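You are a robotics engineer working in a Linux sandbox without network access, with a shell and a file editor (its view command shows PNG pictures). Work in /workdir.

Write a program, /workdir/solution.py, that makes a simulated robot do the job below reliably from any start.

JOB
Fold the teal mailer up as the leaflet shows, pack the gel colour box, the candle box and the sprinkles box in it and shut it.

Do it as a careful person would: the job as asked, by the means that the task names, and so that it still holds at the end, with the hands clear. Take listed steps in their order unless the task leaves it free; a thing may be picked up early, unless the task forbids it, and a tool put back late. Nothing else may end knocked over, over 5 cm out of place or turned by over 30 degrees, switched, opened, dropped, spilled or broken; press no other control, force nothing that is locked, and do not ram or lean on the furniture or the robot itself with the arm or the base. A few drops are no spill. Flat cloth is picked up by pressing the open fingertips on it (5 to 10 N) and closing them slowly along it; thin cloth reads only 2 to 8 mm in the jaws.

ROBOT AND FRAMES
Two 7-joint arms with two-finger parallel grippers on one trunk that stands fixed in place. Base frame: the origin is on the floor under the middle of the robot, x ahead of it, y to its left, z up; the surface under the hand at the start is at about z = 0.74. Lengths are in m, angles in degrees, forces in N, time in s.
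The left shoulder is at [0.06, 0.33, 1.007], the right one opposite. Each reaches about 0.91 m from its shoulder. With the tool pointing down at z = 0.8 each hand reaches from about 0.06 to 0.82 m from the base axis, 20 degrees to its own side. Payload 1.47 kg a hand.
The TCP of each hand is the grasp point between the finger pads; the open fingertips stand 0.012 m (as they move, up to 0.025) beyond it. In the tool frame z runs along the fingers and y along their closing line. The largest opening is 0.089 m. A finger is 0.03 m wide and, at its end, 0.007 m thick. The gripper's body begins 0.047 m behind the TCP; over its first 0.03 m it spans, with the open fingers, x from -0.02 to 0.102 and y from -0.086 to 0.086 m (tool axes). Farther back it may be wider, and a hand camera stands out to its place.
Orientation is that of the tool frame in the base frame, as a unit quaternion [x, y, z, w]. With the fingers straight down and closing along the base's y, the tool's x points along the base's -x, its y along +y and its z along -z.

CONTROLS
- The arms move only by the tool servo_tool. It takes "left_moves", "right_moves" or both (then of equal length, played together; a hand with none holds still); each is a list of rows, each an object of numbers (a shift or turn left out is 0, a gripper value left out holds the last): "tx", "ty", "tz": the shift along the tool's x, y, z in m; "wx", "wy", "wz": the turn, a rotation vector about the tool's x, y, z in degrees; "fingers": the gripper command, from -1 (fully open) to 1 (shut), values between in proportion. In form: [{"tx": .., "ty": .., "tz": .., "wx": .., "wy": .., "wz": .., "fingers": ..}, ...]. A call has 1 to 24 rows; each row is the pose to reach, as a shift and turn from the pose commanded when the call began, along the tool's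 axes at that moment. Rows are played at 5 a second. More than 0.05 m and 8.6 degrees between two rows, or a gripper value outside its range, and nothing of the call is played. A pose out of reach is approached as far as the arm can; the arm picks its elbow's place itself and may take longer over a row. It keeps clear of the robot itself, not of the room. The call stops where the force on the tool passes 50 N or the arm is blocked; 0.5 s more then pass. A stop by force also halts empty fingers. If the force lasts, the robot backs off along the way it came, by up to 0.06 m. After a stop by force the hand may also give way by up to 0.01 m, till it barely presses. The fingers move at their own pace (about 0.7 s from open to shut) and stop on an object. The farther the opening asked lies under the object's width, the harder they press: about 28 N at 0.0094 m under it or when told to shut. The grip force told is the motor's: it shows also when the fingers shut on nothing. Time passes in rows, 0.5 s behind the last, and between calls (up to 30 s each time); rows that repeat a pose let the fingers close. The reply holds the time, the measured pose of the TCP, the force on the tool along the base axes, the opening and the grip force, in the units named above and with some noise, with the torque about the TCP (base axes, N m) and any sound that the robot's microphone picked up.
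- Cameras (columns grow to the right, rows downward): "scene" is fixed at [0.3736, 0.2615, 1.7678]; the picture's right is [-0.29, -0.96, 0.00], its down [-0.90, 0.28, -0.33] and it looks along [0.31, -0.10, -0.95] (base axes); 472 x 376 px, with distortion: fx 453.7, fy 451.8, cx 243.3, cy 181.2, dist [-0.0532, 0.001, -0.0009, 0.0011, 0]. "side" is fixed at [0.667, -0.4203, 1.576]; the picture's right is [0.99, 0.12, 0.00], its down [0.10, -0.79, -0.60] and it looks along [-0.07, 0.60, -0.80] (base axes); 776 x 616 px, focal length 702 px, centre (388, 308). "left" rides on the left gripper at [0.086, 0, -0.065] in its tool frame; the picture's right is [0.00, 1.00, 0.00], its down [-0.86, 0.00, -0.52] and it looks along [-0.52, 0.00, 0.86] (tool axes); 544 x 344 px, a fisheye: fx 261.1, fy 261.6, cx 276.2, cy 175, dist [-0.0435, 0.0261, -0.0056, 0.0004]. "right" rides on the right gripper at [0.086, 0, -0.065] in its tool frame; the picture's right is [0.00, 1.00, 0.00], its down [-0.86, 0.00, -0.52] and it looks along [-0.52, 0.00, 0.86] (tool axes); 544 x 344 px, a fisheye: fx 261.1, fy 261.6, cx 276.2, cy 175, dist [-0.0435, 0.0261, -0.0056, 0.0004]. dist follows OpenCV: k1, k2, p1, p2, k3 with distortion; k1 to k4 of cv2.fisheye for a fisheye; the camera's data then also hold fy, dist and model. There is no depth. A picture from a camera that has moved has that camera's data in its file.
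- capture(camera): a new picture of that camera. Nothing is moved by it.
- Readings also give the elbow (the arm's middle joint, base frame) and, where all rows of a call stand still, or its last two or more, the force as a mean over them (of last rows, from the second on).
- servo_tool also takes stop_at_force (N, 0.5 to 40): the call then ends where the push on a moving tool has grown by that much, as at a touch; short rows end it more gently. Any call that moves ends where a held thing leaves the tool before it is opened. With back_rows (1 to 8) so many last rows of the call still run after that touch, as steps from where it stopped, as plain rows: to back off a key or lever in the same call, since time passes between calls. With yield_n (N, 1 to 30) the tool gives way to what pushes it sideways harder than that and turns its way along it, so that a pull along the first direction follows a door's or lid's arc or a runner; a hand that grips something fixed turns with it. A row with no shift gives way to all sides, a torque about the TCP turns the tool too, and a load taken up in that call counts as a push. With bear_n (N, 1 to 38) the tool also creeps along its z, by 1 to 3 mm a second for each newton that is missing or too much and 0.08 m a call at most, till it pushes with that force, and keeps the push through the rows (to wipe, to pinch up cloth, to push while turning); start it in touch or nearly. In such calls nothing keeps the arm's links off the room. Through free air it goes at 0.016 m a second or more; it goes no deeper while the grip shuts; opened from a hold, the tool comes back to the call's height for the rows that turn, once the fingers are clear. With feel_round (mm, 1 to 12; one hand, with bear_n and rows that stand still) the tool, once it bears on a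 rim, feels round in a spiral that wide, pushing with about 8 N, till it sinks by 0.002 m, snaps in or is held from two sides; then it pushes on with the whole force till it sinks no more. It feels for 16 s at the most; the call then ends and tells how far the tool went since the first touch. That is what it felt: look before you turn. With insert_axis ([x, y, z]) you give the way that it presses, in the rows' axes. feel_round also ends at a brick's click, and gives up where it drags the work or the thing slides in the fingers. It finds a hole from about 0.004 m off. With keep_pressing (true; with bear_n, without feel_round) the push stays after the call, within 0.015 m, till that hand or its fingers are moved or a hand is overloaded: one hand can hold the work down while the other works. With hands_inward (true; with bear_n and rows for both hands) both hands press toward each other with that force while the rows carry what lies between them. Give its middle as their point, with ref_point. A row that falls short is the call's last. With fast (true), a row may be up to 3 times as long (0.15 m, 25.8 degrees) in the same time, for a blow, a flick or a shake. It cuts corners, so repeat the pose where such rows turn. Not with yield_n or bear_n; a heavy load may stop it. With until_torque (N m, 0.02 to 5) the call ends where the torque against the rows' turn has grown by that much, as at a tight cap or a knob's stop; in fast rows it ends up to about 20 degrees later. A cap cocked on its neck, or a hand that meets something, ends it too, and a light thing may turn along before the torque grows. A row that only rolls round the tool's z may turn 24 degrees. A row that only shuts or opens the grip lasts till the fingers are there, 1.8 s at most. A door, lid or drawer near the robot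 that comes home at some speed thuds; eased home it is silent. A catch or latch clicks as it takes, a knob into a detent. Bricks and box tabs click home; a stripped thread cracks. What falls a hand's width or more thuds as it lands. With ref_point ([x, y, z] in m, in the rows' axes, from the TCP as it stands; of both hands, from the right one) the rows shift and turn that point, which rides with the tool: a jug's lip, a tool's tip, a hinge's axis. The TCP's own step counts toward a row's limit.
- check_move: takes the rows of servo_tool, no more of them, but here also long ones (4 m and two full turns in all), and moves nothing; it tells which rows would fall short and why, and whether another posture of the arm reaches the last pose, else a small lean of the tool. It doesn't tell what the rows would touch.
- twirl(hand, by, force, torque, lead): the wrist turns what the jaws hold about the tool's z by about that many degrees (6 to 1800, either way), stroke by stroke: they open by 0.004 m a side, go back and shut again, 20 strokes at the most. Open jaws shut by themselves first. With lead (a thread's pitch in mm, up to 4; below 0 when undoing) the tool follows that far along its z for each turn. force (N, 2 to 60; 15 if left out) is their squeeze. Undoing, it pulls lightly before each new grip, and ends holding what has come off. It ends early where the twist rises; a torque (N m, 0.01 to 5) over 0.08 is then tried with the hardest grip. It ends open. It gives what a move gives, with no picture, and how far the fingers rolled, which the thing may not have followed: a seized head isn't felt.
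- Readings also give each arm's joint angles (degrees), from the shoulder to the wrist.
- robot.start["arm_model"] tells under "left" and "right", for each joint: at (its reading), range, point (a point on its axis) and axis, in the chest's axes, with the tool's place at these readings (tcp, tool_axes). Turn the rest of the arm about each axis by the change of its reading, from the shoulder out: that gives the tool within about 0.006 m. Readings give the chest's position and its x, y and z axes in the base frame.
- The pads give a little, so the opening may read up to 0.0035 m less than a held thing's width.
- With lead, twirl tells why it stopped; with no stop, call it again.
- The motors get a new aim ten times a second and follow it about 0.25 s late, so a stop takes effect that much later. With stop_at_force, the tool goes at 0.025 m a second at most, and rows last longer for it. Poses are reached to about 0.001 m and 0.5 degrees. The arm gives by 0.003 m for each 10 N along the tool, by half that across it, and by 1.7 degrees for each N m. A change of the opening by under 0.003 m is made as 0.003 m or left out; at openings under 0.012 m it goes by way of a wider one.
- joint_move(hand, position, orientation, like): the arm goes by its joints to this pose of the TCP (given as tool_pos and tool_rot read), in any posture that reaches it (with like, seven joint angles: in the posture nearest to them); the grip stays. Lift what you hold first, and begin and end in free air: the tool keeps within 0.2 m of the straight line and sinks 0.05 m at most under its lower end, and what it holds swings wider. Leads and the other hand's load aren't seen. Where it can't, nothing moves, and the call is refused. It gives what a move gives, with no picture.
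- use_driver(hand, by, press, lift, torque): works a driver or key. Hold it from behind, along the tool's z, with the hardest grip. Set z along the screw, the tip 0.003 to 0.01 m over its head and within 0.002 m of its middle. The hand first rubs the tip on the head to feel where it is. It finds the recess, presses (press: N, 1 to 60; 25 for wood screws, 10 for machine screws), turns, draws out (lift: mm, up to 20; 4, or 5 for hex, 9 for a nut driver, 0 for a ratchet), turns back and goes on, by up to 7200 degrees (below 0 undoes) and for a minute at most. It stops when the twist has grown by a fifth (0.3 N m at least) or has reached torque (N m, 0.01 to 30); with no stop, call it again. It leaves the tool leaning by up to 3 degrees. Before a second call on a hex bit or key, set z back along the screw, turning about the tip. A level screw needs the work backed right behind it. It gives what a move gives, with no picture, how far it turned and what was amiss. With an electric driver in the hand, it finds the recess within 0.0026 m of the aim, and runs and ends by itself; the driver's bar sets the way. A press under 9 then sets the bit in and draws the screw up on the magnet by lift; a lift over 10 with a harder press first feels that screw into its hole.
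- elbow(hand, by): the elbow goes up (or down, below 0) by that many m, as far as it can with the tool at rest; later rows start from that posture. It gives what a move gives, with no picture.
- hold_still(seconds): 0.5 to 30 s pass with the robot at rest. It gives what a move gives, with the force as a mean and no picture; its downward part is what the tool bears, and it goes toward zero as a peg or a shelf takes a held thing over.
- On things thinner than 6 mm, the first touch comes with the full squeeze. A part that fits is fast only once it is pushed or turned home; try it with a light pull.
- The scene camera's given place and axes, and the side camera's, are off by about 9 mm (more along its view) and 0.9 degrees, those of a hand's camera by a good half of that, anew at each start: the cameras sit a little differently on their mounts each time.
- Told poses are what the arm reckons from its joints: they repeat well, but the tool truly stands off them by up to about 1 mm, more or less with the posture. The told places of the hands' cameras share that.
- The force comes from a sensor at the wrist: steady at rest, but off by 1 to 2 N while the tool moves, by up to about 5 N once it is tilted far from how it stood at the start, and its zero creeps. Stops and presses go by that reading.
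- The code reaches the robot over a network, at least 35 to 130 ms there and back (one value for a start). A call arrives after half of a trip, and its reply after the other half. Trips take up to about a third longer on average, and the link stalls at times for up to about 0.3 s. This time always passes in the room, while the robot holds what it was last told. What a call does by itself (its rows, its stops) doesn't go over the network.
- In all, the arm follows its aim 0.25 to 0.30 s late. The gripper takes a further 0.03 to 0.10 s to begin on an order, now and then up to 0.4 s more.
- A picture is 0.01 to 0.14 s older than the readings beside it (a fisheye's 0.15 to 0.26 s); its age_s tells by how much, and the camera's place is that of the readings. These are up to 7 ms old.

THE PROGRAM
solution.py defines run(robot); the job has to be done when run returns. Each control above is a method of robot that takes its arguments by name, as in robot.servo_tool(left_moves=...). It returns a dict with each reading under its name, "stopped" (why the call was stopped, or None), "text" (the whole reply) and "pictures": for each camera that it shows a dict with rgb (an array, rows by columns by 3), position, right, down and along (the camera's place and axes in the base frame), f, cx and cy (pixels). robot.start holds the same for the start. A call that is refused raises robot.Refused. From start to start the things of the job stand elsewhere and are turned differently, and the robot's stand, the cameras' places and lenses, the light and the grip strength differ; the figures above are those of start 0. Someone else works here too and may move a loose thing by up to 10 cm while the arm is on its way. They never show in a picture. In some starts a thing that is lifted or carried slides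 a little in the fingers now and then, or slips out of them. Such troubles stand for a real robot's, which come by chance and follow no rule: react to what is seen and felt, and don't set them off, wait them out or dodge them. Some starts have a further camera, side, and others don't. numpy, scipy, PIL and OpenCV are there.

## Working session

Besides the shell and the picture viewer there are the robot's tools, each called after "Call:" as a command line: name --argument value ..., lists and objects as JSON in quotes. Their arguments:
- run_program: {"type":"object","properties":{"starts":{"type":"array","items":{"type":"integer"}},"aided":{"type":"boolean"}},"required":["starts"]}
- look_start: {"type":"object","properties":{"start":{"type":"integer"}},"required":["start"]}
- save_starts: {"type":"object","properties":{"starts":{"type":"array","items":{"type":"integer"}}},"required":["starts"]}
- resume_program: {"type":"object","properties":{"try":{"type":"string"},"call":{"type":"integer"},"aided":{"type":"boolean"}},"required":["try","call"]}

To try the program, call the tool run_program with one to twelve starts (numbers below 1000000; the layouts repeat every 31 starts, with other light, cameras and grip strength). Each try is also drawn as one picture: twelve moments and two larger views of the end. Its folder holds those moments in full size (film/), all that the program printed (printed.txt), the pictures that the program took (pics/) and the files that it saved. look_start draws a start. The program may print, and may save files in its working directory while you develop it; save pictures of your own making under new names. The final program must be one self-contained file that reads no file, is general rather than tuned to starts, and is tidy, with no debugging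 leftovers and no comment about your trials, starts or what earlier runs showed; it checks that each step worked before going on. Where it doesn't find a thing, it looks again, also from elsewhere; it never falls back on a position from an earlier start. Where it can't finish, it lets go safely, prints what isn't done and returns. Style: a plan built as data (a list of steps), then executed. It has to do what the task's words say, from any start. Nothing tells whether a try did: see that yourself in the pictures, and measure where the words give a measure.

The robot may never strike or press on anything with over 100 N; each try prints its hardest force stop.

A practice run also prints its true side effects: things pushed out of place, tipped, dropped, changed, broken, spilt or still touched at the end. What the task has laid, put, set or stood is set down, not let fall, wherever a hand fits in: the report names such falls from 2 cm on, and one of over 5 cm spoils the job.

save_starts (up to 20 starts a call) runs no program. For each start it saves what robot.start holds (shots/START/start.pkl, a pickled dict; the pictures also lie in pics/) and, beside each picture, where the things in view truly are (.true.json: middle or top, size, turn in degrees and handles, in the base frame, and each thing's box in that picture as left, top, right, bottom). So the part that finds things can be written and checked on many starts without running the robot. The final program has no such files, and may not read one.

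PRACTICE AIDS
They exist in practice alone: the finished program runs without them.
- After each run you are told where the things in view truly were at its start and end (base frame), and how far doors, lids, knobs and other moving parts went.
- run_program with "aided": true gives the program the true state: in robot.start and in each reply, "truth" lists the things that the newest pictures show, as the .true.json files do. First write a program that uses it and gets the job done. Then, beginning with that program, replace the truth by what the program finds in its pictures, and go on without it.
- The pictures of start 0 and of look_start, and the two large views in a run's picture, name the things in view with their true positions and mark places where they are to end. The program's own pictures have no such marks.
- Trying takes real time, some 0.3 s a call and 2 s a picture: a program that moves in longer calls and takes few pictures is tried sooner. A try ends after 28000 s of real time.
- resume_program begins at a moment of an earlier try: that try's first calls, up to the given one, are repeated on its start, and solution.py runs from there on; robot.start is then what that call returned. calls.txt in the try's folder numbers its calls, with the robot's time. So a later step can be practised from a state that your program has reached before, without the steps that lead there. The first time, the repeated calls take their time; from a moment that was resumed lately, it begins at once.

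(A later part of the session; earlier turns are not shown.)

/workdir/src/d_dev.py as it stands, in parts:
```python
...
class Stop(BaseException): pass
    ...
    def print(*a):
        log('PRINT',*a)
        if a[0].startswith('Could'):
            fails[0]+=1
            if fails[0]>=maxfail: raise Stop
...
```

Call:
run_program --starts '[1016,1017,1019,1022,1025]' --aided true

```text
start 1016: the program ran to its end; ended at 396 s after 229 calls; force stops 1, the hardest at 50 N; side effects: prize box right side is still touched; prize box right inner is still touched; picture: runs/068_start1016/film.png
truly, at the start (base frame, m): teal mailer middle [0.544, 0.224, 0.741], turned -63.0 degrees; gel colour box middle [0.64, -0.171, 0.757], turned -105.0 degrees; teal mailer inside top [0.548, 0.226, 0.743], turned -63.0 degrees; candle box middle [0.464, -0.117, 0.757], turned -104.0 degrees; sprinkles box middle [0.552, -0.144, 0.758], turned -111.0 degrees; black slate board middle [0.552, -0.144, 0.744], turned -107.0 degrees; teal mailer front wall middle [0.454, 0.179, 0.741], turned to 0.0 degrees (shut 90.0, open 0.0); teal mailer left front ear middle [0.395, 0.3, 0.741], turned to -0.0 degrees (shut 90.0, open 0.0); teal mailer right front ear middle [0.516, 0.059, 0.741], turned to -0.0 degrees (shut 90.0, open 0.0); teal mailer right inner wall middle [0.641, 0.03, 0.741], turned to 0.0 degrees (shut 90.0, open 0.0); teal mailer left outer wall middle [0.48, 0.351, 0.741], turned to 0.0 degrees (shut 90.0, open 0.0); teal mailer right outer wall middle [0.608, 0.097, 0.741], turned to 0.0 degrees (shut 90.0, open 0.0); teal mailer right wall top middle [0.625, 0.063, 0.741], turned to 0.0 degrees (shut 90.0, open 0.0); teal mailer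 left wall top middle [0.463, 0.385, 0.741], turned to 0.0 degrees (shut 90.0, open 0.0); teal mailer back wall middle [0.634, 0.269, 0.741], turned to -0.0 degrees (shut 90.0, open 0.0); teal mailer left inner wall middle [0.447, 0.417, 0.741], turned to 0.0 degrees (shut 90.0, open 0.0)
truly, at the end (base frame, m): teal mailer middle [0.555, 0.118, 0.742], turned -97.0 degrees; gel colour box middle [0.64, -0.171, 0.757], turned -105.0 degrees; teal mailer inside top [0.559, 0.118, 0.743], turned -97.0 degrees; candle box middle [0.464, -0.117, 0.757], turned -104.0 degrees; sprinkles box middle [0.552, -0.144, 0.758], turned -111.0 degrees; teal mailer right inner wall middle [0.542, 0.017, 0.777], turned to 95.9 degrees (shut 90.0, open 0.0); teal mailer right outer wall middle [0.541, 0.011, 0.776], turned to 89.7 degrees (shut 90.0, open 0.0); teal mailer right wall top middle [0.541, 0.014, 0.81], turned to 84.5 degrees (shut 90.0, open 0.0); teal mailer right front ear middle [0.505, 0.019, 0.774], turned to 89.6 degrees (shut 90.0, open 0.0); teal mailer right back ear middle [0.578, 0.009, 0.775], turned to 89.6 degrees (shut 90.0, open 0.0); teal mailer left wall top middle [0.568, 0.222, 0.811], turned to 87.1 degrees (shut 90.0, open 0.0); teal mailer left front ear middle [0.532, 0.227, 0.775], turned to 89.6 degrees (shut 90.0, open 0.0); teal mailer left inner wall middle [0.567, 0.219, 0.777], turned to 92.3 degrees (shut 90.0, open 0.0); teal mailer left outer wall middle [0.568, 0.226, 0.777], turned to 89.6 degrees (shut 90.0, open 0.0); teal mailer left back ear middle [0.605, 0.218, 0.776], turned to 89.6 degrees (shut 90.0, open 0.0); teal mailer right lid wing middle [0.62, -0.014, 0.874], turned to -1.3 degrees (shut 90.0, open 0.0)
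truly, parts that move: teal mailer front wall turns from 90 (shut) to 0 (open) degrees: 0 at the start, 0 to 134.9 on the way, 89.7 at the end; teal mailer left front ear turns from 90 (shut) to 0 (open) degrees: -0 at the start, -1.2 to 156.4 on the way, 89.6 at the end; teal mailer right front ear turns from 90 (shut) to 0 (open) degrees: -0 at the start, -1.2 to 160.9 on the way, 89.6 at the end; teal mailer right inner wall turns from 90 (shut) to 0 (open) degrees: 0 at the start, 0 to 134.7 on the way, 95.9 at the end; teal mailer left outer wall turns from 90 (shut) to 0 (open) degrees: 0 at the start, 0 to 90.4 on the way, 89.6 at the end; teal mailer right outer wall turns from 90 (shut) to 0 (open) degrees: 0 at the start, -0.6 to 90.4 on the way, 89.7 at the end; teal mailer right wall top turns from 90 (shut) to 0 (open) degrees: 0 at the start, 0 to 85.6 on the way, 84.5 at the end; teal mailer left wall top turns from 90 (shut) to 0 (open) degrees: 0 at the start, -0.4 to 87.8 on the way, 87.1 at the end

start 1017: the program ran to its end; ended at 387 s after 230 calls; force stops 1, the hardest at 50 N; side effects: prize box right side is still touched; prize box right inner is still touched; picture: runs/068_start1017/film.png
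truly, at the start (base frame, m): teal mailer middle [0.498, 0.151, 0.741], turned -57.0 degrees; gel colour box middle [0.537, -0.277, 0.757], turned -96.0 degrees; teal mailer inside top [0.501, 0.153, 0.743], turned -57.0 degrees; candle box middle [0.354, -0.251, 0.757], turned -95.0 degrees; sprinkles box middle [0.446, -0.264, 0.758], turned -102.0 degrees; teal mailer front wall middle [0.414, 0.096, 0.741], turned to 0.0 degrees (shut 90.0, open 0.0); teal mailer right front ear middle [0.489, -0.016, 0.741], turned to -0.0 degrees (shut 90.0, open 0.0); teal mailer left front ear middle [0.341, 0.209, 0.741], turned to -0.0 degrees (shut 90.0, open 0.0); teal mailer right outer wall middle [0.576, 0.032, 0.741], turned to 0.0 degrees (shut 90.0, open 0.0); teal mailer left outer wall middle [0.42, 0.27, 0.741], turned to 0.0 degrees (shut 90.0, open 0.0); teal mailer back wall middle [0.582, 0.207, 0.741], turned to -0.0 degrees (shut 90.0, open 0.0); black slate board middle [0.446, -0.264, 0.744], turned -98.0 degrees; teal mailer right wall top middle [0.597, 0.001, 0.741], turned to 0.0 degrees (shut 90.0, open 0.0); teal mailer left wall top middle [0.399, 0.301, 0.741], turned to 0.0 degrees (shut 90.0, open 0.0); teal mailer right back ear middle [0.655, 0.093, 0.741], turned to 0.0 degrees (shut 90.0, open 0.0); teal mailer left back ear middle [0.507, 0.319, 0.741], turned to 0.0 degrees (shut 90.0, open 0.0)
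truly, at the end (base frame, m): teal mailer middle [0.555, 0.12, 0.742], turned -97.0 degrees; gel colour box middle [0.537, -0.277, 0.757], turned -96.0 degrees; teal mailer inside top [0.559, 0.119, 0.743], turned -97.0 degrees; candle box middle [0.354, -0.251, 0.757], turned -95.0 degrees; sprinkles box middle [0.446, -0.264, 0.758], turned -102.0 degrees; teal mailer right wall top middle [0.542, 0.015, 0.81], turned to 87.0 degrees (shut 90.0, open 0.0); teal mailer right inner wall middle [0.542, 0.018, 0.776], turned to 93.4 degrees (shut 90.0, open 0.0); teal mailer right outer wall middle [0.541, 0.012, 0.776], turned to 89.6 degrees (shut 90.0, open 0.0); teal mailer right front ear middle [0.505, 0.02, 0.775], turned to 89.6 degrees (shut 90.0, open 0.0); teal mailer right back ear middle [0.579, 0.011, 0.775], turned to 89.6 degrees (shut 90.0, open 0.0); teal mailer left wall top middle [0.568, 0.224, 0.811], turned to 81.5 degrees (shut 90.0, open 0.0); teal mailer left front ear middle [0.531, 0.228, 0.776], turned to 89.6 degrees (shut 90.0, open 0.0); teal mailer left inner wall middle [0.567, 0.22, 0.778], turned to 97.9 degrees (shut 90.0, open 0.0); teal mailer left outer wall middle [0.568, 0.227, 0.776], turned to 89.6 degrees (shut 90.0, open 0.0); teal mailer left back ear middle [0.605, 0.219, 0.776], turned to 89.6 degrees (shut 90.0, open 0.0); teal mailer right lid wing middle [0.618, -0.012, 0.875], turned to 2.2 degrees (shut 90.0, open 0.0)
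truly, parts that move: teal mailer front wall turns from 90 (shut) to 0 (open) degrees: 0 at the start, 0 to 134.2 on the way, 88.2 at the end; teal mailer right front ear turns from 90 (shut) to 0 (open) degrees: -0 at the start, -0.3 to 158.3 on the way, 89.6 at the end; teal mailer left front ear turns from 90 (shut) to 0 (open) degrees: -0 at the start, -0.3 to 156.9 on the way, 89.6 at the end; teal mailer right outer wall turns from 90 (shut) to 0 (open) degrees: 0 at the start, -0.5 to 90.4 on the way, 89.6 at the end; teal mailer left outer wall turns from 90 (shut) to 0 (open) degrees: 0 at the start, 0 to 90.4 on the way, 89.6 at the end; teal mailer back wall turns from 90 (shut) to 0 (open) degrees: -0 at the start, -1.6 to 122.6 on the way, 87 at the end; teal mailer right wall top turns from 90 (shut) to 0 (open) degrees: 0 at the start, -0.1 to 88.2 on the way, 87 at the end; teal mailer left wall top turns from 90 (shut) to 0 (open) degrees: 0 at the start, -2.3 to 81.7 on the way, 81.5 at the end

start 1019: the program ran to its end; ended at 397 s after 232 calls; force stops 1, the hardest at 50 N; side effects: prize box right side is still touched; prize box right inner is still touched; picture: runs/068_start1019/film.png
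truly, at the start (base frame, m): teal mailer middle [0.499, 0.152, 0.741], turned -52.0 degrees; gel colour box middle [0.563, -0.232, 0.757], turned -119.0 degrees; teal mailer inside top [0.502, 0.154, 0.743], turned -52.0 degrees; candle box middle [0.405, -0.138, 0.757], turned -118.0 degrees; sprinkles box middle [0.484, -0.185, 0.758], turned -125.0 degrees; teal mailer front wall middle [0.419, 0.091, 0.741], turned to 0.0 degrees (shut 90.0, open 0.0); black slate board middle [0.484, -0.185, 0.744], turned -121.0 degrees; teal mailer left front ear middle [0.337, 0.198, 0.741], turned to -0.0 degrees (shut 90.0, open 0.0); teal mailer left outer wall middle [0.411, 0.265, 0.741], turned to 0.0 degrees (shut 90.0, open 0.0); teal mailer left wall top middle [0.388, 0.294, 0.741], turned to 0.0 degrees (shut 90.0, open 0.0); teal mailer back wall middle [0.578, 0.214, 0.741], turned to -0.0 degrees (shut 90.0, open 0.0); teal mailer left back ear middle [0.494, 0.32, 0.741], turned to 0.0 degrees (shut 90.0, open 0.0); teal mailer left inner wall middle [0.366, 0.323, 0.741], turned to 0.0 degrees (shut 90.0, open 0.0); teal mailer right front ear middle [0.503, -0.015, 0.741], turned to -0.0 degrees (shut 90.0, open 0.0); teal mailer right outer wall middle [0.586, 0.039, 0.741], turned to 0.0 degrees (shut 90.0, open 0.0); teal mailer right wall top middle [0.609, 0.01, 0.741], turned to 0.0 degrees (shut 90.0, open 0.0)
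truly, at the end (base frame, m): teal mailer middle [0.556, 0.12, 0.742], turned -97.0 degrees; gel colour box middle [0.563, -0.232, 0.757], turned -119.0 degrees; teal mailer inside top [0.56, 0.119, 0.743], turned -97.0 degrees; candle box middle [0.405, -0.138, 0.757], turned -118.0 degrees; sprinkles box middle [0.484, -0.185, 0.758], turned -125.0 degrees; teal mailer right wall top middle [0.543, 0.015, 0.81], turned to 87.4 degrees (shut 90.0, open 0.0); teal mailer right inner wall middle [0.543, 0.018, 0.776], turned to 93.0 degrees (shut 90.0, open 0.0); teal mailer right outer wall middle [0.542, 0.012, 0.776], turned to 89.6 degrees (shut 90.0, open 0.0); teal mailer right front ear middle [0.506, 0.02, 0.775], turned to 89.6 degrees (shut 90.0, open 0.0); teal mailer right back ear middle [0.58, 0.011, 0.775], turned to 89.6 degrees (shut 90.0, open 0.0); teal mailer left wall top middle [0.569, 0.224, 0.811], turned to 79.0 degrees (shut 90.0, open 0.0); teal mailer left front ear middle [0.533, 0.228, 0.775], turned to 89.6 degrees (shut 90.0, open 0.0); teal mailer left inner wall middle [0.569, 0.22, 0.778], turned to 100.2 degrees (shut 90.0, open 0.0); teal mailer left outer wall middle [0.57, 0.227, 0.776], turned to 89.7 degrees (shut 90.0, open 0.0); teal mailer left back ear middle [0.606, 0.219, 0.776], turned to 89.6 degrees (shut 90.0, open 0.0); teal mailer right lid wing middle [0.624, -0.013, 0.874], turned to -0.4 degrees (shut 90.0, open 0.0)
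truly, parts that move: teal mailer front wall turns from 90 (shut) to 0 (open) degrees: 0 at the start, 0 to 134.1 on the way, 89.4 at the end; teal mailer left front ear turns from 90 (shut) to 0 (open) degrees: -0 at the start, -0.1 to 156.4 on the way, 89.6 at the end; teal mailer left outer wall turns from 90 (shut) to 0 (open) degrees: 0 at the start, 0 to 90.4 on the way, 89.7 at the end; teal mailer left wall top turns from 90 (shut) to 0 (open) degrees: 0 at the start, -2.9 to 80 on the way, 79 at the end; teal mailer back wall turns from 90 (shut) to 0 (open) degrees: -0 at the start, -1.6 to 129.5 on the way, 87.4 at the end; teal mailer left back ear turns from 90 (shut) to 0 (open) degrees: 0 at the start, 0 to 158.1 on the way, 89.6 at the end; teal mailer left inner wall turns from 90 (shut) to 0 (open) degrees: 0 at the start, 0 to 135.1 on the way, 100.2 at the end; teal mailer right front ear turns from 90 (shut) to 0 (open) degrees: -0 at the start, -0.1 to 161.9 on the way, 89.6 at the end

start 1022: the program ran to its end; ended at 465 s after 285 calls; force stops 0; side effects: prize box right side is still touched; prize box right inner is still touched; picture: runs/068_start1022/film.png
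truly, at the start (base frame, m): teal mailer middle [0.512, 0.165, 0.741], turned -93.0 degrees; gel colour box middle [0.639, -0.163, 0.757], turned -55.0 degrees; teal mailer inside top [0.516, 0.165, 0.743], turned -93.0 degrees; candle box middle [0.486, -0.264, 0.757], turned -54.0 degrees; sprinkles box middle [0.562, -0.213, 0.758], turned -61.0 degrees; teal mailer front wall middle [0.411, 0.17, 0.741], turned to 0.0 degrees (shut 90.0, open 0.0); teal mailer right front ear middle [0.405, 0.036, 0.741], turned to -0.0 degrees (shut 90.0, open 0.0); teal mailer right outer wall middle [0.504, 0.023, 0.741], turned to 0.0 degrees (shut 90.0, open 0.0); teal mailer right wall top middle [0.502, -0.015, 0.741], turned to 0.0 degrees (shut 90.0, open 0.0); black slate board middle [0.562, -0.213, 0.744], turned -57.0 degrees; teal mailer back wall middle [0.612, 0.16, 0.741], turned to -0.0 degrees (shut 90.0, open 0.0); teal mailer right inner wall middle [0.5, -0.051, 0.741], turned to 0.0 degrees (shut 90.0, open 0.0); teal mailer right back ear middle [0.603, 0.025, 0.741], turned to 0.0 degrees (shut 90.0, open 0.0); teal mailer left front ear middle [0.42, 0.305, 0.741], turned to -0.0 degrees (shut 90.0, open 0.0); teal mailer left outer wall middle [0.519, 0.307, 0.741], turned to 0.0 degrees (shut 90.0, open 0.0); teal mailer left wall top middle [0.521, 0.345, 0.741], turned to 0.0 degrees (shut 90.0, open 0.0)
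truly, at the end (base frame, m): teal mailer middle [0.555, 0.119, 0.742], turned -97.0 degrees; gel colour box middle [0.639, -0.163, 0.757], turned -55.0 degrees; teal mailer inside top [0.559, 0.118, 0.743], turned -97.0 degrees; candle box middle [0.486, -0.264, 0.757], turned -54.0 degrees; sprinkles box middle [0.562, -0.213, 0.758], turned -61.0 degrees; teal mailer right inner wall middle [0.542, 0.018, 0.776], turned to 93.4 degrees (shut 90.0, open 0.0); teal mailer right wall top middle [0.542, 0.014, 0.81], turned to 87.0 degrees (shut 90.0, open 0.0); teal mailer right outer wall middle [0.541, 0.011, 0.776], turned to 89.6 degrees (shut 90.0, open 0.0); teal mailer right front ear middle [0.505, 0.019, 0.775], turned to 89.6 degrees (shut 90.0, open 0.0); teal mailer right back ear middle [0.579, 0.01, 0.775], turned to 89.6 degrees (shut 90.0, open 0.0); teal mailer left wall top middle [0.568, 0.223, 0.81], turned to 87.7 degrees (shut 90.0, open 0.0); teal mailer left front ear middle [0.532, 0.228, 0.775], turned to 89.6 degrees (shut 90.0, open 0.0); teal mailer left inner wall middle [0.568, 0.219, 0.777], turned to 91.7 degrees (shut 90.0, open 0.0); teal mailer left outer wall middle [0.569, 0.226, 0.776], turned to 89.6 degrees (shut 90.0, open 0.0); teal mailer left back ear middle [0.605, 0.218, 0.776], turned to 89.6 degrees (shut 90.0, open 0.0); teal mailer right lid wing middle [0.622, -0.014, 0.874], turned to -1.2 degrees (shut 90.0, open 0.0)
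truly, parts that move: teal mailer front wall turns from 90 (shut) to 0 (open) degrees: 0 at the start, 0 to 134.5 on the way, 89.2 at the end; teal mailer right front ear turns from 90 (shut) to 0 (open) degrees: -0 at the start, -0.8 to 158.4 on the way, 89.6 at the end; teal mailer right outer wall turns from 90 (shut) to 0 (open) degrees: 0 at the start, -0.3 to 90.4 on the way, 89.6 at the end; teal mailer right wall top turns from 90 (shut) to 0 (open) degrees: 0 at the start, 0 to 87.8 on the way, 87 at the end; teal mailer back wall turns from 90 (shut) to 0 (open) degrees: -0 at the start, -1.7 to 125.7 on the way, 87.4 at the end; teal mailer right inner wall turns from 90 (shut) to 0 (open) degrees: 0 at the start, 0 to 130.8 on the way, 93.4 at the end; teal mailer right back ear turns from 90 (shut) to 0 (open) degrees: 0 at the start, 0 to 159.6 on the way, 89.6 at the end; teal mailer left front ear turns from 90 (shut) to 0 (open) degrees: -0 at the start, -0.8 to 155.3 on the way, 89.6 at the end

start 1025: the program ran to its end; ended at 390 s after 230 calls; force stops 0; side effects: prize box right side is still touched; prize box right inner is still touched; picture: runs/068_start1025/film.png
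truly, at the start (base frame, m): teal mailer middle [0.521, 0.13, 0.741], turned -68.0 degrees; gel colour box middle [0.479, -0.227, 0.757], turned -12.0 degrees; teal mailer inside top [0.525, 0.131, 0.743], turned -68.0 degrees; candle box middle [0.434, -0.406, 0.757], turned -11.0 degrees; sprinkles box middle [0.457, -0.316, 0.758], turned -18.0 degrees; teal mailer front wall middle [0.428, 0.092, 0.741], turned to 0.0 degrees (shut 90.0, open 0.0); teal mailer right front ear middle [0.48, -0.033, 0.741], turned to -0.0 degrees (shut 90.0, open 0.0); teal mailer right outer wall middle [0.574, -0.002, 0.741], turned to 0.0 degrees (shut 90.0, open 0.0); teal mailer back wall middle [0.614, 0.167, 0.741], turned to -0.0 degrees (shut 90.0, open 0.0); teal mailer right wall top middle [0.588, -0.037, 0.741], turned to 0.0 degrees (shut 90.0, open 0.0); teal mailer left front ear middle [0.378, 0.218, 0.741], turned to -0.0 degrees (shut 90.0, open 0.0); teal mailer right back ear middle [0.663, 0.042, 0.741], turned to 0.0 degrees (shut 90.0, open 0.0); teal mailer left outer wall middle [0.467, 0.262, 0.741], turned to 0.0 degrees (shut 90.0, open 0.0); teal mailer right inner wall middle [0.602, -0.071, 0.741], turned to 0.0 degrees (shut 90.0, open 0.0); teal mailer left wall top middle [0.453, 0.296, 0.741], turned to 0.0 degrees (shut 90.0, open 0.0); teal mailer left back ear middle [0.562, 0.292, 0.741], turned to 0.0 degrees (shut 90.0, open 0.0)
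truly, at the end (base frame, m): teal mailer middle [0.554, 0.118, 0.742], turned -97.0 degrees; gel colour box middle [0.479, -0.227, 0.757], turned -12.0 degrees; teal mailer inside top [0.558, 0.118, 0.743], turned -97.0 degrees; candle box middle [0.434, -0.406, 0.757], turned -11.0 degrees; sprinkles box middle [0.457, -0.316, 0.758], turned -18.0 degrees; teal mailer right wall top middle [0.541, 0.014, 0.81], turned to 89.4 degrees (shut 90.0, open 0.0); teal mailer right inner wall middle [0.541, 0.017, 0.776], turned to 91.1 degrees (shut 90.0, open 0.0); teal mailer right outer wall middle [0.54, 0.011, 0.776], turned to 89.6 degrees (shut 90.0, open 0.0); teal mailer right back ear middle [0.578, 0.009, 0.775], turned to 89.6 degrees (shut 90.0, open 0.0); teal mailer right front ear middle [0.504, 0.019, 0.775], turned to 89.6 degrees (shut 90.0, open 0.0); teal mailer left wall top middle [0.567, 0.223, 0.81], turned to 88.1 degrees (shut 90.0, open 0.0); teal mailer left front ear middle [0.53, 0.227, 0.775], turned to 89.6 degrees (shut 90.0, open 0.0); teal mailer left inner wall middle [0.566, 0.219, 0.777], turned to 91.3 degrees (shut 90.0, open 0.0); teal mailer left outer wall middle [0.567, 0.226, 0.776], turned to 89.6 degrees (shut 90.0, open 0.0); teal mailer left back ear middle [0.604, 0.218, 0.775], turned to 89.6 degrees (shut 90.0, open 0.0); teal mailer right lid wing middle [0.621, -0.014, 0.874], turned to -1.2 degrees (shut 90.0, open 0.0)
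truly, parts that move: teal mailer front wall turns from 90 (shut) to 0 (open) degrees: 0 at the start, 0 to 134.6 on the way, 88 at the end; teal mailer right front ear turns from 90 (shut) to 0 (open) degrees: -0 at the start, -1.1 to 160.7 on the way, 89.6 at the end; teal mailer right outer wall turns from 90 (shut) to 0 (open) degrees: 0 at the start, -0.6 to 90.4 on the way, 89.6 at the end; teal mailer back wall turns from 90 (shut) to 0 (open) degrees: -0 at the start, -1.6 to 126.9 on the way, 87.3 at the end; teal mailer right wall top turns from 90 (shut) to 0 (open) degrees: 0 at the start, 0 to 90.8 on the way, 89.4 at the end; teal mailer left front ear turns from 90 (shut) to 0 (open) degrees: -0 at the start, -1.1 to 156.6 on the way, 89.6 at the end; teal mailer right back ear turns from 90 (shut) to 0 (open) degrees: 0 at the start, 0 to 159 on the way, 89.6 at the end; teal mailer left outer wall turns from 90 (shut) to 0 (open) degrees: 0 at the start, 0 to 90.4 on the way, 89.6 at the end
```

```bash
cd /workdir/src; cp ../final_v2.py ../solution.py; python3 /tmp/pw.py 068; grep -H "stopped\|PRINT" ../runs/068_*/log.txt | sed 's/  */ /g' | cut -c9-230
```

```text
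068_start1016  tool 106.0,-2.4,82.9 w41.6 F4.1 bw 82.2 fw 86.9 | bw 83.8 fw 89.7 click F24 click F26
068_start1017  tool 106.5,-2.1,83.9 w40.3 F3.9 bw 84.8 fw 85.6 | bw 86.7 fw 88.1 click F23 click F24
068_start1019  tool 106.1,-3.4,83.1 w42.3 F4.0 bw 86.0 fw 87.7 | bw 87.3 fw 89.4 click F23 click F30
068_start1022  tool 106.8,0.1,84.5 w42.0 F3.5 bw 83.4 fw 85.1 | bw 87.2 fw 89.2 click F22 click F20
068_start1025  tool 106.1,-3.3,84.0 w42.1 F4.4 bw 84.4 fw 84.9 | bw 87.1 fw 87.8 click F17 click F21
068_start1016/log.txt:#37 t54 pinch:1 m545,221,741/-63/0 liw=68 lwt=16 L -1,0,0 R 0,-1,1 stopped in row 1 (right hand): the force on the tool passed its limit at 50 N (the readings are from after the stop); the commanded p
068_start1016/log.txt:PRINT The mailer is folded, packed and shut.
068_start1017/log.txt:#36 t50 pinch:1 m498,149,741/-56/0 liw=73 low=4 lwt=13 L -1,0,2 R 0,0,0 stopped in row 1 (right hand): the force on the tool passed its limit at 50 N (the readings are from after the stop); the comman
068_start1017/log.txt:#183 t318 roll_side:17 m534,210,741/-103/0 rbe=90 riw=133 row=89 rwt=13 L 0,0,2 R 0,0,0 stopped in row 7 (right hand): the held thing left the tool; the commanded pose is now the measured one
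068_start1017/log.txt:PRINT The mailer is folded, packed and shut.
068_start1019/log.txt:#38 t55 pinch:1 m501,147,741/-52/0 liw=73 L 0,0,0 R 0,0,1 stopped in row 1 (right hand): the force on the tool passed its limit at 50 N (the readings are from after the stop); the commanded pose is no
068_start1019/log.txt:#220 t381 roll_side:17 m555,119,742/-97/0 liw=135 low=89 lwt=10 L 0,0,2 R -1,0,0 stopped in row 7 (left hand): the held thing left the tool; the commanded pose is now the measured one
068_start1019/log.txt:PRINT The mailer is folded, packed and shut.
068_start1022/log.txt:PRINT Could not raise the back wall: the fold ('wall', -1) stands at only 1 degrees
068_start1022/log.txt:PRINT The mailer is folded, packed and shut.
068_start1025/log.txt:PRINT The mailer is folded, packed and shut.
```

```bash
cd /workdir/src; ./lg 068_start1017 16 42 260; echo; ./lg 068_start1022 36 62 200
```

```text
#16 t28 J take_handle:7 L 0,0,0 R 0,0,0
#17 t33 approach:3 L 0,0,0 R 0,0,0
look #20 take_handle ag 0.98 0.2s err 0.1,0.1,-0.0
#21 t36 bear_down:2 L 0,0,0 R 1,1,21
#22 t37 approach:3 L 0,0,0 R 2,0,21
look #25 pry_side ag 0.94 0.2s err 0.2,0.0,-0.1
#26 t38 pry_side:11 L 0,0,0 R 1,1,21
#27 t40 pry_side:14 L 0,0,2 R 2,1,21
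#28 t40 pry_side:14 L -1,-1,6 R 1,1,21
#29 t42 pry_side:18 L -7,1,7 R 1,1,20
#30 t45 pry_side:21 m498,151,741/-56/0 liw=66 lwt=13 L -2,-2,5 R 2,0,21
#31 t46 pry_side:22 liw=30 lwt=2 L 1,0,0 R 2,1,20
look #34 pry_side ag 0.96 0.4s err 0.1,-0.4,-0.1 in-=28(30)
#35 t49 take_handle:12 liw=65 low=5 lwt=12 L 0,0,1 R 1,1,20
#36 t50 pinch:1 m498,149,741/-56/0 liw=73 low=4 lwt=13 L -1,0,2 R 0,0,0 stopped in row 1 (right hand): the force on the tool passed its limit at 50 N (the readings are from after the stop); the commanded pose is now the measured one
#37 t52 pinch:1 m499,149,741/-56/0 liw=75 low=3 L -6,-1,1 R 1,1,20
#38 t54 take_handle:16 m502,147,741/-56/0 liw=74 low=4 lwt=12 L 0,0,1 R 0,0,-1
== 1.1 drag #38 t54 | 
look #41 drag ag 0.94 0.2s err 0.4,1.0,0.2 in-=64(74)
#42 t58 slide:3 m464,246,742/-91/0 L 0,0,0 R 0,0,0
look #45 drag ag 0.92 0.3s err -1.2,-0.3,0.1 to-=18(12) in-=67(74)
== 1.2 lift_tail #45 t58 | 

#38 t51 take_handle:12 liw=63 low=6 lwt=13 L -1,-1,0 R 0,1,19
#39 t52 pinch:1 m511,164,741/-93/0 liw=70 lwt=14 L -6,-1,1 R 1,1,19
#40 t55 take_handle:16 m511,159,742/-93/0 liw=71 lwt=13 L 0,0,0 R 0,1,0
== 1.1 drag #40 t55 | 
look #43 drag ag 0.96 0.2s err -0.2,-0.0,-0.1 to-=19(13) in-=65(71)
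#44 t58 slide:3 m485,245,742/-94/0 liw=72 low=5 lwt=12 L 0,0,0 R 0,1,0
look #47 drag ag 0.95 0.2s err -0.5,0.0,-0.2 ou-=14(5) to-=22(12) in-=65(72)
== 1.2 lift_tail #47 t58 | 
#48 t62 lift_tail:7 m468,248,759/-94/6 liw=66 low=9 lwt=11 L 0,0,-2 R -1,2,-2
#49 t63 lift_tail:9 m468,249,759/-94/6 L -1,0,-1 R -1,2,-2
#50 t64 lift_tail:10 m472,246,750/-94/4 bw=3 liw=69 L 0,0,-1 R -1,2,-2
#51 t66 lift_tail:11 m474,218,742/-93/0 liw=40 lwt=4 low=0 bw=0 L 0,0,0 R -1,2,-2
== 1.3 kink_front #51 t66 | 
#52 t70 approach:3 L 0,0,0 R -1,2,-2
#53 t72 bear_down:2 m474,218,741/-93/0 L -1,2,15 R -1,2,-2
#54 t73 press_harder:3 L 0,1,19 R -2,2,-2
#55 t77 kink_front:5 m474,218,742/-93/0 L 0,2,19 R -2,2,-2
#56 t79 kink_front:6 L 0,1,20 R -2,2,-1
#57 t80 kink_front:7 m472,219,742/-93/0 L 0,0,0 R -1,2,-2
#58 t82 kink_front:8 L 0,0,0 R -2,2,-2
== 1.4 raise_back #58 t82 | 
#59 t84 approach:3 L 0,0,0 R -1,2,-2
#60 t86 bear_down:2 m472,219,741/-93/0 L 2,2,18 R -1,2,-2
#61 t87 press_harder:3 L 1,2,24 R -1,2,-2
look #64 raise_back ag 0.97 0.4s err 0.1,-0.1,-0.2 wa-=1(0)
PRINT Could not raise the back wall: the fold ('wall', -1) stands at only 1 degrees
```

```bash
cd /workdir/src; cat > /tmp/lt.py <<'E'
import pickle,glob,sys,numpy as np
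for d in sorted(sum([glob.glob(f'/workdir/runs/{n}_*') for n in sys.argv[1:]],[])):
    try: data=pickle.load(open(d+'/data.pkl','rb'))
    except Exception: continue
    T={};out=[]
    A=lambda k:T['teal mailer '+k]['now']
    for n,who,r,aim in data:
        for t in r.get('truth') or []: T[t['name']]=t
        if not T or 'right_tool_pos' not in r: continue
        m=T['teal mailer'];a=np.radians(m['yaw']);v=(np.array(r['left_tool_pos'])-[*m['centre'][:2],.74])*1000
        if who.startswith('pinch:1') and n<45: out.append('grip %.0fN w%.1f @%.0f,%.0f%s'%(r['left_grasp_force'],r['left_grip_width']*1000,v[0]*np.cos(a)+v[1]*np.sin(a),-v[0]*np.sin(a)+v[1]*np.cos(a),' STOP' if r['stopped'] else ''))
        if who=='lift_tail:7': out.append('tilt %d z%.0f wing z%.0f'%(m['tilt'],m['centre'][2]*1000-740,T['teal mailer right lid wing']['centre'][2]*1000-740))
        if who=='lift_tail:10': p=np.array(m['centre'])
        if who=='lift_tail:11': out.append('shift %.0f,%.0f wing z%.0f'%(*((np.array(m['centre'])-p)*1000)[:2],T['teal mailer right lid wing']['centre'][2]*1000-740))
        if who=='kink_front:5': out.append('fw %.0f'%A('front wall'))
        if who=='kink_front:8': out.append('-> %.0f |'%A('front wall'))
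    if out: print(d[14:].ljust(14),*out)
E
python3 /tmp/lt.py 050 051 064 068
```

```text
050_start33    grip 24N w3.2 @-182,0 tilt 18 z39 wing z96 shift -1,2 wing z65 fw 67 -> 30 |
050_start35    grip 25N w3.2 @-182,-0 tilt 18 z41 wing z97 shift -3,3 wing z65 fw 68 -> 30 |
050_start37    grip 25N w2.9 @-182,0 tilt 18 z41 wing z99 shift -3,-1 wing z65 fw 68 -> 30 |
050_start39    grip 25N w2.9 @-182,-1 tilt 18 z41 wing z99 shift -2,1 wing z64 fw 68 -> 30 |
050_start44    grip 25N w2.8 @-181,-0 tilt 18 z40 wing z96 shift -2,2 wing z64 fw 67 -> 30 |
050_start46    grip 23N w3.1 @-181,1 tilt 18 z39 wing z96 shift -2,2 wing z65 fw 68 -> 30 |
050_start47    grip 25N w3.2 @-181,0 tilt 18 z40 wing z98 shift -1,4 wing z65 fw 67 -> 30 |
050_start49    grip 25N w3.3 @-182,0 tilt 18 z40 wing z97 shift -3,0 wing z65 fw 67 -> 30 |
050_start52    grip 18N w3.2 @-181,-1 tilt 18 z40 wing z98 shift -2,2 wing z64 fw 67 -> 30 |
050_start56    grip 25N w2.8 @-182,-0 tilt 18 z39 wing z96 shift -2,2 wing z64 fw 67 -> 30 |
050_start57    grip 25N w3.3 @-181,-1 tilt 18 z40 wing z97 shift -1,2 wing z66 fw 68 -> 30 |
050_start58    grip 25N w3.2 @-181,-1 tilt 18 z41 wing z98 shift -2,2 wing z65 fw 69 -> 30 |
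051_start169   grip 20N w3.2 @-181,2 tilt 18 z41 wing z96 shift -3,1 wing z64 fw 67 -> 29 |
051_start59    grip 25N w2.9 @-181,-0 tilt 18 z40 wing z97 shift -2,2 wing z66 fw 68 -> 30 |
051_start60    grip 25N w3.2 @-181,1 tilt 18 z40 wing z97 shift -1,2 wing z66 fw 67 -> 30 |
051_start61    grip 21N w2.8 @-181,-1 tilt 17 z40 wing z96 shift -3,2 wing z64 fw 68 -> 30 |
051_start63    grip 26N w2.9 @-182,0 tilt 18 z40 wing z96 shift -2,3 wing z65 fw 67 -> 29 |
051_start65    grip 25N w3.1 @-182,1 tilt 18 z40 wing z96 shift -1,2 wing z64 fw 68 -> 30 |
051_start67    grip 25N w2.7 @-182,1 STOP grip 25N w2.7 @-182,1 tilt 18 z41 wing z97 shift -2,2 wing z65 fw 67 -> 30 |
051_start70    grip 25N w2.9 @-182,-0 tilt 18 z39 wing z96 shift -2,2 wing z65 fw 67 -> 30 |
051_start71    grip 24N w3.1 @-181,1 tilt 18 z40 wing z96 shift -2,2 wing z65 fw 67 -> 30 |
051_start72    grip 19N w3.0 @-182,-1 tilt 18 z41 wing z98 shift -3,1 wing z64 fw 68 -> 30 |
051_start73    grip 25N w3.0 @-182,-1 tilt 18 z39 wing z96 shift -2,4 wing z65 fw 68 -> 30 |
051_start81    grip 26N w3.2 @-181,1 tilt 18 z39 wing z98 shift -2,3 wing z65 fw 67 -> 30 |
064_start1000  grip 25N w2.8 @-181,0 tilt 18 z39 wing z97 shift -1,3 wing z63 fw 68 -> 29 |
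064_start1001  grip 24N w3.2 @-182,-0 tilt 18 z39 wing z96 shift -2,2 wing z63 fw 68 -> 30 |
064_start1003  grip 25N w2.9 @-182,1 STOP grip 25N w2.9 @-182,0 tilt 17 z39 wing z95 shift -2,3 wing z64 fw 67 -> 29 |
064_start1006  grip 17N w3.3 @-182,1 tilt 18 z40 wing z96 shift -3,5 wing z66 fw 68 -> 30 |
064_start1012  grip 25N w3.2 @-181,-1 tilt 18 z41 wing z97 shift -3,2 wing z66 fw 68 -> 30 |
064_start1013  grip 25N w3.2 @-182,-0 tilt 17 z39 wing z95 shift -2,2 wing z64 fw 67 -> 30 |
064_start1014  grip 18N w3.3 @-181,-0 tilt 18 z40 wing z98 shift -2,1 wing z64 fw 68 -> 30 |
064_start1015  grip 25N w3.2 @-182,1 tilt 17 z40 wing z96 shift -2,1 wing z64 fw 68 -> 30 |
064_start46    grip 23N w3.1 @-181,-0 tilt 18 z39 wing z94 shift -2,2 wing z64 fw 67 -> 29 |
064_start60    grip 25N w2.9 @-182,1 tilt 18 z40 wing z97 shift -2,1 wing z66 fw 67 -> 30 |
064_start70    grip 25N w2.9 @-182,-0 tilt 18 z40 wing z97 shift -2,3 wing z64 fw 67 -> 30 |
064_start81    grip 24N w3.2 @-181,0 tilt 18 z40 wing z97 shift -2,1 wing z65 fw 67 -> 30 |
068_start1016  grip 25N w2.9 @-183,1 STOP grip 25N w3.2 @-182,1 tilt 17 z39 wing z93 shift -1,5 wing z64 fw 67 -> 30 |
068_start1017  grip 26N w2.9 @-183,1 STOP grip 25N w2.9 @-183,-0 tilt 18 z40 wing z97 shift -2,2 wing z65 fw 68 -> 30 |
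068_start1019  grip 25N w2.7 @-182,1 STOP grip 25N w2.7 @-183,0 tilt 18 z40 wing z97 shift -1,3 wing z65 fw 68 -> 30 |
068_start1022  grip 25N w3.2 @-183,-0 tilt 6 z19 wing z21 shift 2,-28 wing z2 fw 0 -> 0 | tilt 18 z40 wing z97 shift -1,2 wing z65 fw 68 -> 30 |
068_start1025  grip 25N w2.8 @-182,-1 tilt 18 z40 wing z97 shift -2,3 wing z65 fw 68 -> 30 |
```

```bash
cd /workdir/src; ./lg 068_start1017 45 66 200; grep -h "raise_back ag" ../runs/0{50,51,64,68}_*/log.txt | grep -o "wa-=[0-9]*([0-9]*)" | awk 'NR%1==0' | tr '\n' ' '; cat b_2vision.py
```

```text
#46 t62 lift_tail:7 m457,246,780/-91/18 bw=-2 fw=2 liw=72 low=6 lwt=11 L 0,1,0 R 0,0,-1
#47 t63 lift_tail:9 m458,246,780/-91/18 L 0,0,0 R 0,0,-1
#48 t64 lift_tail:10 m462,247,766/-91/10 bw=2 lfe=2 liw=73 low=8 rlw=4 L -1,0,0 R 1,1,-1
#49 t66 lift_tail:11 m460,249,766/-91/8 lfe=3 liw=41 lwt=4 rlw=3 low=0 L 0,0,0 R 0,0,-1
== 1.3 kink_front #49 t66 | 
#50 t70 approach:3 m459,250,766/-91/8 fw=0 L 0,1,0 R 0,0,-1
#51 t72 bear_down:2 m461,250,752/-90/9 bw=5 fw=9 l=2 rlw=7 lfe=0 L 0,3,16 R 0,0,-2
#52 t73 press_harder:3 l=3 L 2,3,18 R 0,0,-2
#53 t77 kink_front:5 m420,250,803/-90/68 bw=8 fw=68 l=5 rlw=4 L 1,2,21 R 0,1,-1
#54 t80 kink_front:6 m453,250,775/-90/30 bw=2 fw=30 l=2 rlw=2 L 1,2,20 R 0,0,-1
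#55 t81 kink_front:7 m447,253,776/-90/29 bw=0 L 0,0,1 R 0,0,-1
#56 t83 kink_front:8 m447,257,755/-91/11 L 0,0,0 R 0,0,-1
== 1.4 raise_back #56 t83 | 
#57 t84 approach:3 m446,258,754/-91/11 L 0,1,1 R 0,0,-1
#58 t86 bear_down:2 m447,258,741/-91/0 bw=13 l=8 rlw=11 L 2,2,19 R 1,1,-2
#59 t88 press_harder:3 L 2,2,24 R 1,1,-2
look #62 raise_back ag 0.84 0.5s err -0.1,-0.8,0.2 wa-=33(30)
#63 t91 raise_back:13 m444,260,741/-90/0 bw=87 l=20 rlw=7 L 0,-1,27 R 0,1,1
look #66 raise_back ag 0.94 0.4s err 0.8,-0.4,0.3 wa+=87(87) in-=35(41)
wa-=31(30) wa-=32(30) wa-=32(30) wa-=31(30) wa-=29(30) wa-=30(30) wa-=29(30) wa-=32(30) wa-=32(30) wa-=29(30) wa-=33(30) wa-=30(30) wa-=31(29) wa-=34(30) wa-=33(30) wa-=32(30) wa-=33(29) wa-=36(29) wa-=32(30) wa-=31(30) wa-=31(30) wa-=29(30) wa-=29(30) wa-=29(30) wa-=29(30) wa-=29(29) wa-=29(30) wa-=33(29) wa-=38(29) wa-=30(30) wa-=30(30) wa-=32(30) wa-=31(30) wa-=32(30) wa-=32(30) wa-=29(29) wa-=33(30) wa-=30(30) wa-=29(30) wa-=31(30) wa-=33(30) wa-=30(30) wa-=1(0) wa-=30(30) wa-=30(30) 

# ------------------------------------------------------------------------------------ vision

WOOD = np.array([1.0, 0.80, 0.58])  # the tint to which every camera's picture of the table is balanced
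MOUNT_DOUBT = [7, 7, 9, 0.7, 0.7, 0.7]


class View:
    """One picture, the place it was taken from, and what colour each pixel is."""

    def __init__(self, name, picture):
        self.name, self.picture = name, picture
        self.rgb = picture["rgb"].astype(np.float32)
        self.focal = np.array([picture["f"], picture.get("fy", picture["f"])])
        self.centre = np.array([picture["cx"], picture["cy"]])
        self.correct(np.zeros(6))

    def correct(self, error):
        """Allow for the camera sitting off its told place by this shift and turn, in its own axes."""
        told = Rotation.from_matrix(np.array([self.picture[axis] for axis in ("right", "down", "along")]).T)
        self.position = np.array(self.picture["position"]) * 1000 + told.apply(error[:3])
        self.axes = (told * Rotation.from_rotvec(error[3:], degrees=True)).as_matrix()

    def project(self, points):
        x, y, z = np.moveaxis((points - self.position) @ self.axes, -1, 0)
        if self.picture.get("model") == "fisheye":
            r = np.hypot(x, y) + 1e-9
            theta = np.arctan2(r, z)
            scale = theta * np.polyval([*self.picture["dist"][::-1], 1], np.minimum(theta, 1.2) ** 2) / r
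            x, y = x * scale, y * scale
        else:
            k1, k2, p1, p2, k3 = self.picture.get("dist", np.zeros(5))
            x, y = x / z, y / z
            r2 = np.minimum(x * x + y * y, 0.7)
            scale = 1 + r2 * (k1 + r2 * (k2 + r2 * k3))
            x, y = (x * scale + 2 * p1 * x * y + p2 * (r2 + 2 * x * x),
                    y * scale + p1 * (r2 + 2 * y * y) + 2 * p2 * x * y)
        return np.stack([x, y], -1) * self.focal + self.centre

    def table_tint(self):
        """The median colour of the wood in view."""
        spots = np.stack(np.meshgrid(np.arange(380, 800, 6), np.arange(-400, 600, 6), [TABLE]), -1)
        colours = sample(self.rgb, self.project(spots)).reshape(-1, 3)
        red, green, blue = colours.T
        wooden = (red > 1.1 * green) & (green > 1.15 * blue) & (blue > 25) & (red < 253)
        require(wooden.sum() > 200, f"the {self.name} camera does not show the table")
        return np.median(colours[wooden], axis=0)

    def classify(self, tint):
        """Balance the colours by the table's tint, and mark teal card and bare wood."""
        self.balanced = cv2.GaussianBlur(self.rgb, (0, 0), 0.6) * np.float32(WOOD / tint)
        red, green, blue = np.moveaxis(self.balanced, -1, 0)
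        self.contrast = green - red
        self.teal = (green > 1.25 * red + 0.015) & (blue > 1.1 * red)
        self.wood = (green < 0.9 * red) & (green > 0.68 * red) & (blue < 0.76 * red) & (blue > 0.38 * red) & (red > 0.2)
        self.merit = np.float32(self.teal) - self.wood


class Eyes:
    """The cameras that every start has, with the tint and the mounting error of each."""

    CAMERAS = "scene", "left", "right"

    def __init__(self, robot):
        self.robot, self.tints = robot, {}
        self.mounts = {name: np.zeros(6) for name in self.CAMERAS}

    def shoot(self, cameras=CAMERAS):
        time.sleep(0.3)  # a picture is older than the pose that comes with it
        return [View(name, self.robot.capture(camera=name)["pictures"][name]) for name in cameras]

    def learn_tints(self, views):
        self.tints = {name: np.median([view.table_tint() for view in views if view.name == name], axis=0)
                      for name in self.CAMERAS}

    def develop(self, views):
        for view in views:
            view.correct(self.mounts[view.name])
            view.classify(self.tints[view.name])
        return views

    def views(self, cameras=CAMERAS):
        return self.develop(self.shoot(cameras))


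def sample(image, pixels):
    """The image's values at these pixel places, interpolated, and 0 outside it."""
    if image.ndim == 3:
        return np.stack([sample(image[..., channel], pixels) for channel in range(3)], -1)
    return map_coordinates(np.float32(image), [pixels[..., 1], pixels[..., 0]], order=1)


def facing(view, points, normals):
    """Points in the middle of the card, moved onto the face that the camera sees."""
    return points + CARD / 2 * normals * np.sign(np.sum((view.position - points) * normals, axis=1))[:, None]


def cover(view, pixels):
    """The part of the picture that the mailer covers, given the pixels of its edge points."""
    covered = np.zeros(view.teal.shape, np.uint8)
    for i in range(len(PANELS)):
        cv2.fillPoly(covered, [np.int32(pixels[SHAPE.panel == i] * 8)], 1, shift=3)
    return covered


def silhouette(view, frame, angles):
    """The edge points on the mailer's outline in this view: number, pixel, outward direction and pixels per mm."""
    points, ways, normals = SHAPE.place(frame, angles)
    points = facing(view, points, normals)
    pixels = view.project(points)
    along = view.project(points + ways) - pixels
    out = along[:, ::-1] * [1, -1] / (np.linalg.norm(along, axis=1, keepdims=True) + 1e-9)
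    covered = cover(view, pixels)
    side = sample(covered, pixels - 2.5 * out) - sample(covered, pixels + 2.5 * out)
    in_view = np.all((pixels > 4) & (pixels < np.array(covered.shape[::-1]) - 5), axis=1)
    on = np.flatnonzero((np.abs(side) > 0.9) & in_view)
    scale = view.focal[0] / np.linalg.norm(points[on] - view.position, axis=1)
    return on, pixels[on], out[on] * np.sign(side[on])[:, None], scale


def match_edges(view, frame, angles, reach):
    """For the outline's points, the nearest place within `reach` mm where teal gives way to wood."""
    on, pixels, out, scale = silhouette(view, frame, angles)
    steps = np.arange(-60, 61)
    lines = pixels[:, None] + steps[:, None] * out[:, None]
    teal, wood = sample(view.teal, lines) > 0.5, sample(view.wood, lines) > 0.5
    beyond = np.minimum(np.arange(len(steps)) + np.int32(3.5 + CARD * scale)[:, None], len(steps) - 1)
    edges = teal & np.roll(teal, 2, axis=1) & ~np.roll(teal, -1, axis=1) & np.take_along_axis(wood, beyond, axis=1)
    distance = np.where(edges, np.abs(steps + 0.5), np.inf)
    found = distance.min(axis=1, initial=np.inf) < np.minimum(1.5 + reach * scale, 48)
    on, out, scale = on[found], out[found], scale[found]
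    rough = pixels[found] + (steps[distance[found].argmin(axis=1)] + 0.5)[:, None] * out
    across = sample(view.contrast, rough[:, None] + np.linspace(-2.5, 2.5, 11)[:, None] * out[:, None])
    share = np.clip((across - across[:, -1:]) / np.maximum(across[:, :1] - across[:, -1:], 1e-3), 0, 1)
    return on, rough + (share.sum(axis=1) / 2 - 2.75)[:, None] * out, out, scale


def agreement(views, frame, angles):
    """The share of the visible outline that the pictures bear out."""
    good = bad = 0
    for view in views:
        _, pixels, out, scale = silhouette(view, frame, angles)
        step = (1.5 + 3 * scale)[:, None] * out
        good += np.sum(sample(view.teal, pixels - step) * sample(view.wood, pixels + 1.5 * step) > 0.5)
        bad += np.sum(sample(view.wood, pixels - step) + sample(view.teal, pixels + step) > 0.5)
    return good / max(good + bad, 80)


def fit(views, frame, angles, doubts, reach, mounts=None):
    """Fit the mailer's place and the folds named in `doubts` to its outline in the views.

    `doubts` tells how far each value may be off. With `mounts`, the cameras' mounting errors are
    fitted as well, and updated there. The result is the frame and the folds.
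    """
    names = list(doubts)
    known = {"x": frame.origin[0], "y": frame.origin[1], "yaw": frame.yaw, **angles}
    cameras = list(mounts or ())
    prior = np.r_[[known.get(name, 0) for name in names], np.zeros(6 * len(cameras))]
    spread = np.concatenate([list(doubts.values())] + [MOUNT_DOUBT] * len(cameras))
    values = np.concatenate([prior[:len(names)]] + [mounts[camera] for camera in cameras])

    def unpack(values):
        for i, camera in enumerate(cameras):
            mounts[camera] = values[len(names) + 6 * i:][:6]
        for view in views if cameras else ():
            view.correct(mounts[view.name])
        state = {**known, **dict(zip(names, values))}
        return Frame(state.pop("x"), state.pop("y"), state.pop("yaw")), state

    def misses(values, matches):
        points, _, normals = SHAPE.place(*unpack(values))
        return np.concatenate([np.sum((view.project(facing(view, points[on], normals[on])) - edge) * out, axis=1)
                               / np.hypot(0.5, 0.6 * scale) for view, (on, edge, out, scale) in zip(views, matches)])

    for span in np.r_[reach, np.geomspace(reach, 2, 8), 2]:
        matches = [match_edges(view, *unpack(values), span) for view in views]
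        miss = misses(values, matches)
        slopes = np.array([misses(values + 0.05 * step, matches) - miss for step in np.eye(len(values))]).T / 0.05
        change = np.zeros(len(values))
        for _ in range(4):
            weights = 0.25 / (1 + ((miss + slopes @ change) / (0.5 * span + 0.5)) ** 2)
            change = np.linalg.solve(slopes.T * weights @ slopes + np.diag(spread ** -2.0),
                                     (prior - values) / spread ** 2 - slopes.T @ (weights * miss))
        values = values + change
    return unpack(values)


def search(views, frame, angles, distance, turn):
    """The place within this distance and turn of `frame` where the mailer best covers the teal in the views."""
    inside = SHAPE.inside(angles)
    shifts = np.stack(np.meshgrid(*[np.linspace(-distance, distance, 25)] * 2, [0]), -1).reshape(-1, 1, 3)
    options = []
    for yaw in frame.yaw + np.arange(-turn, turn + 1, 6):
        points = Frame(*frame.origin[:2], yaw).to_base(inside) + shifts
        score = sum(sample(view.merit, view.project(points)).mean(axis=1) for view in views)
        options.append((score.max(), *(frame.origin + shifts[score.argmax(), 0])[:2], yaw))
    return Frame(*max(options)[1:])


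def scan(views, frame, angles, fold):
    """The angle of one fold at which the mailer best covers the teal; a hidden fold keeps its angle."""
    guess = angles.get(fold, 0)
    middle = SHAPE.place(frame, angles)[0][SHAPE.panel == list(PANELS).index(fold)].mean(axis=0)
    pixel_areas = [np.sum((middle - view.position) ** 2) / view.focal[0] ** 2 for view in views]

    def merit(angle):
        points = SHAPE.place(frame, {**angles, fold: angle})[0]
        return sum(area * np.sum(view.merit * cover(view, view.project(points)))
                   for view, area in zip(views, pixel_areas)) - 10 * abs(angle - guess)

    return max(np.arange(wrap(guess, 5) - 15, 105, 5), key=merit)


def track(views, frame, angles, changed, fixed):
    """Follow the mailer from a guess: how well the result agrees with the views, its frame and its folds."""
    for scanned in ((), changed) if changed else ((),):
        for fold in scanned:
            angles = {**angles, fold: scan(views, frame, angles, fold)}
        loose = {fold: 5 for fold, angle in angles.items() if angle and fold not in fixed}
        frame, fitted = fit(views, frame, angles, {"x": 8, "y": 8, "yaw": 3, **loose}, 14)
    return agreement(views, frame, fitted), frame, fitted
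```

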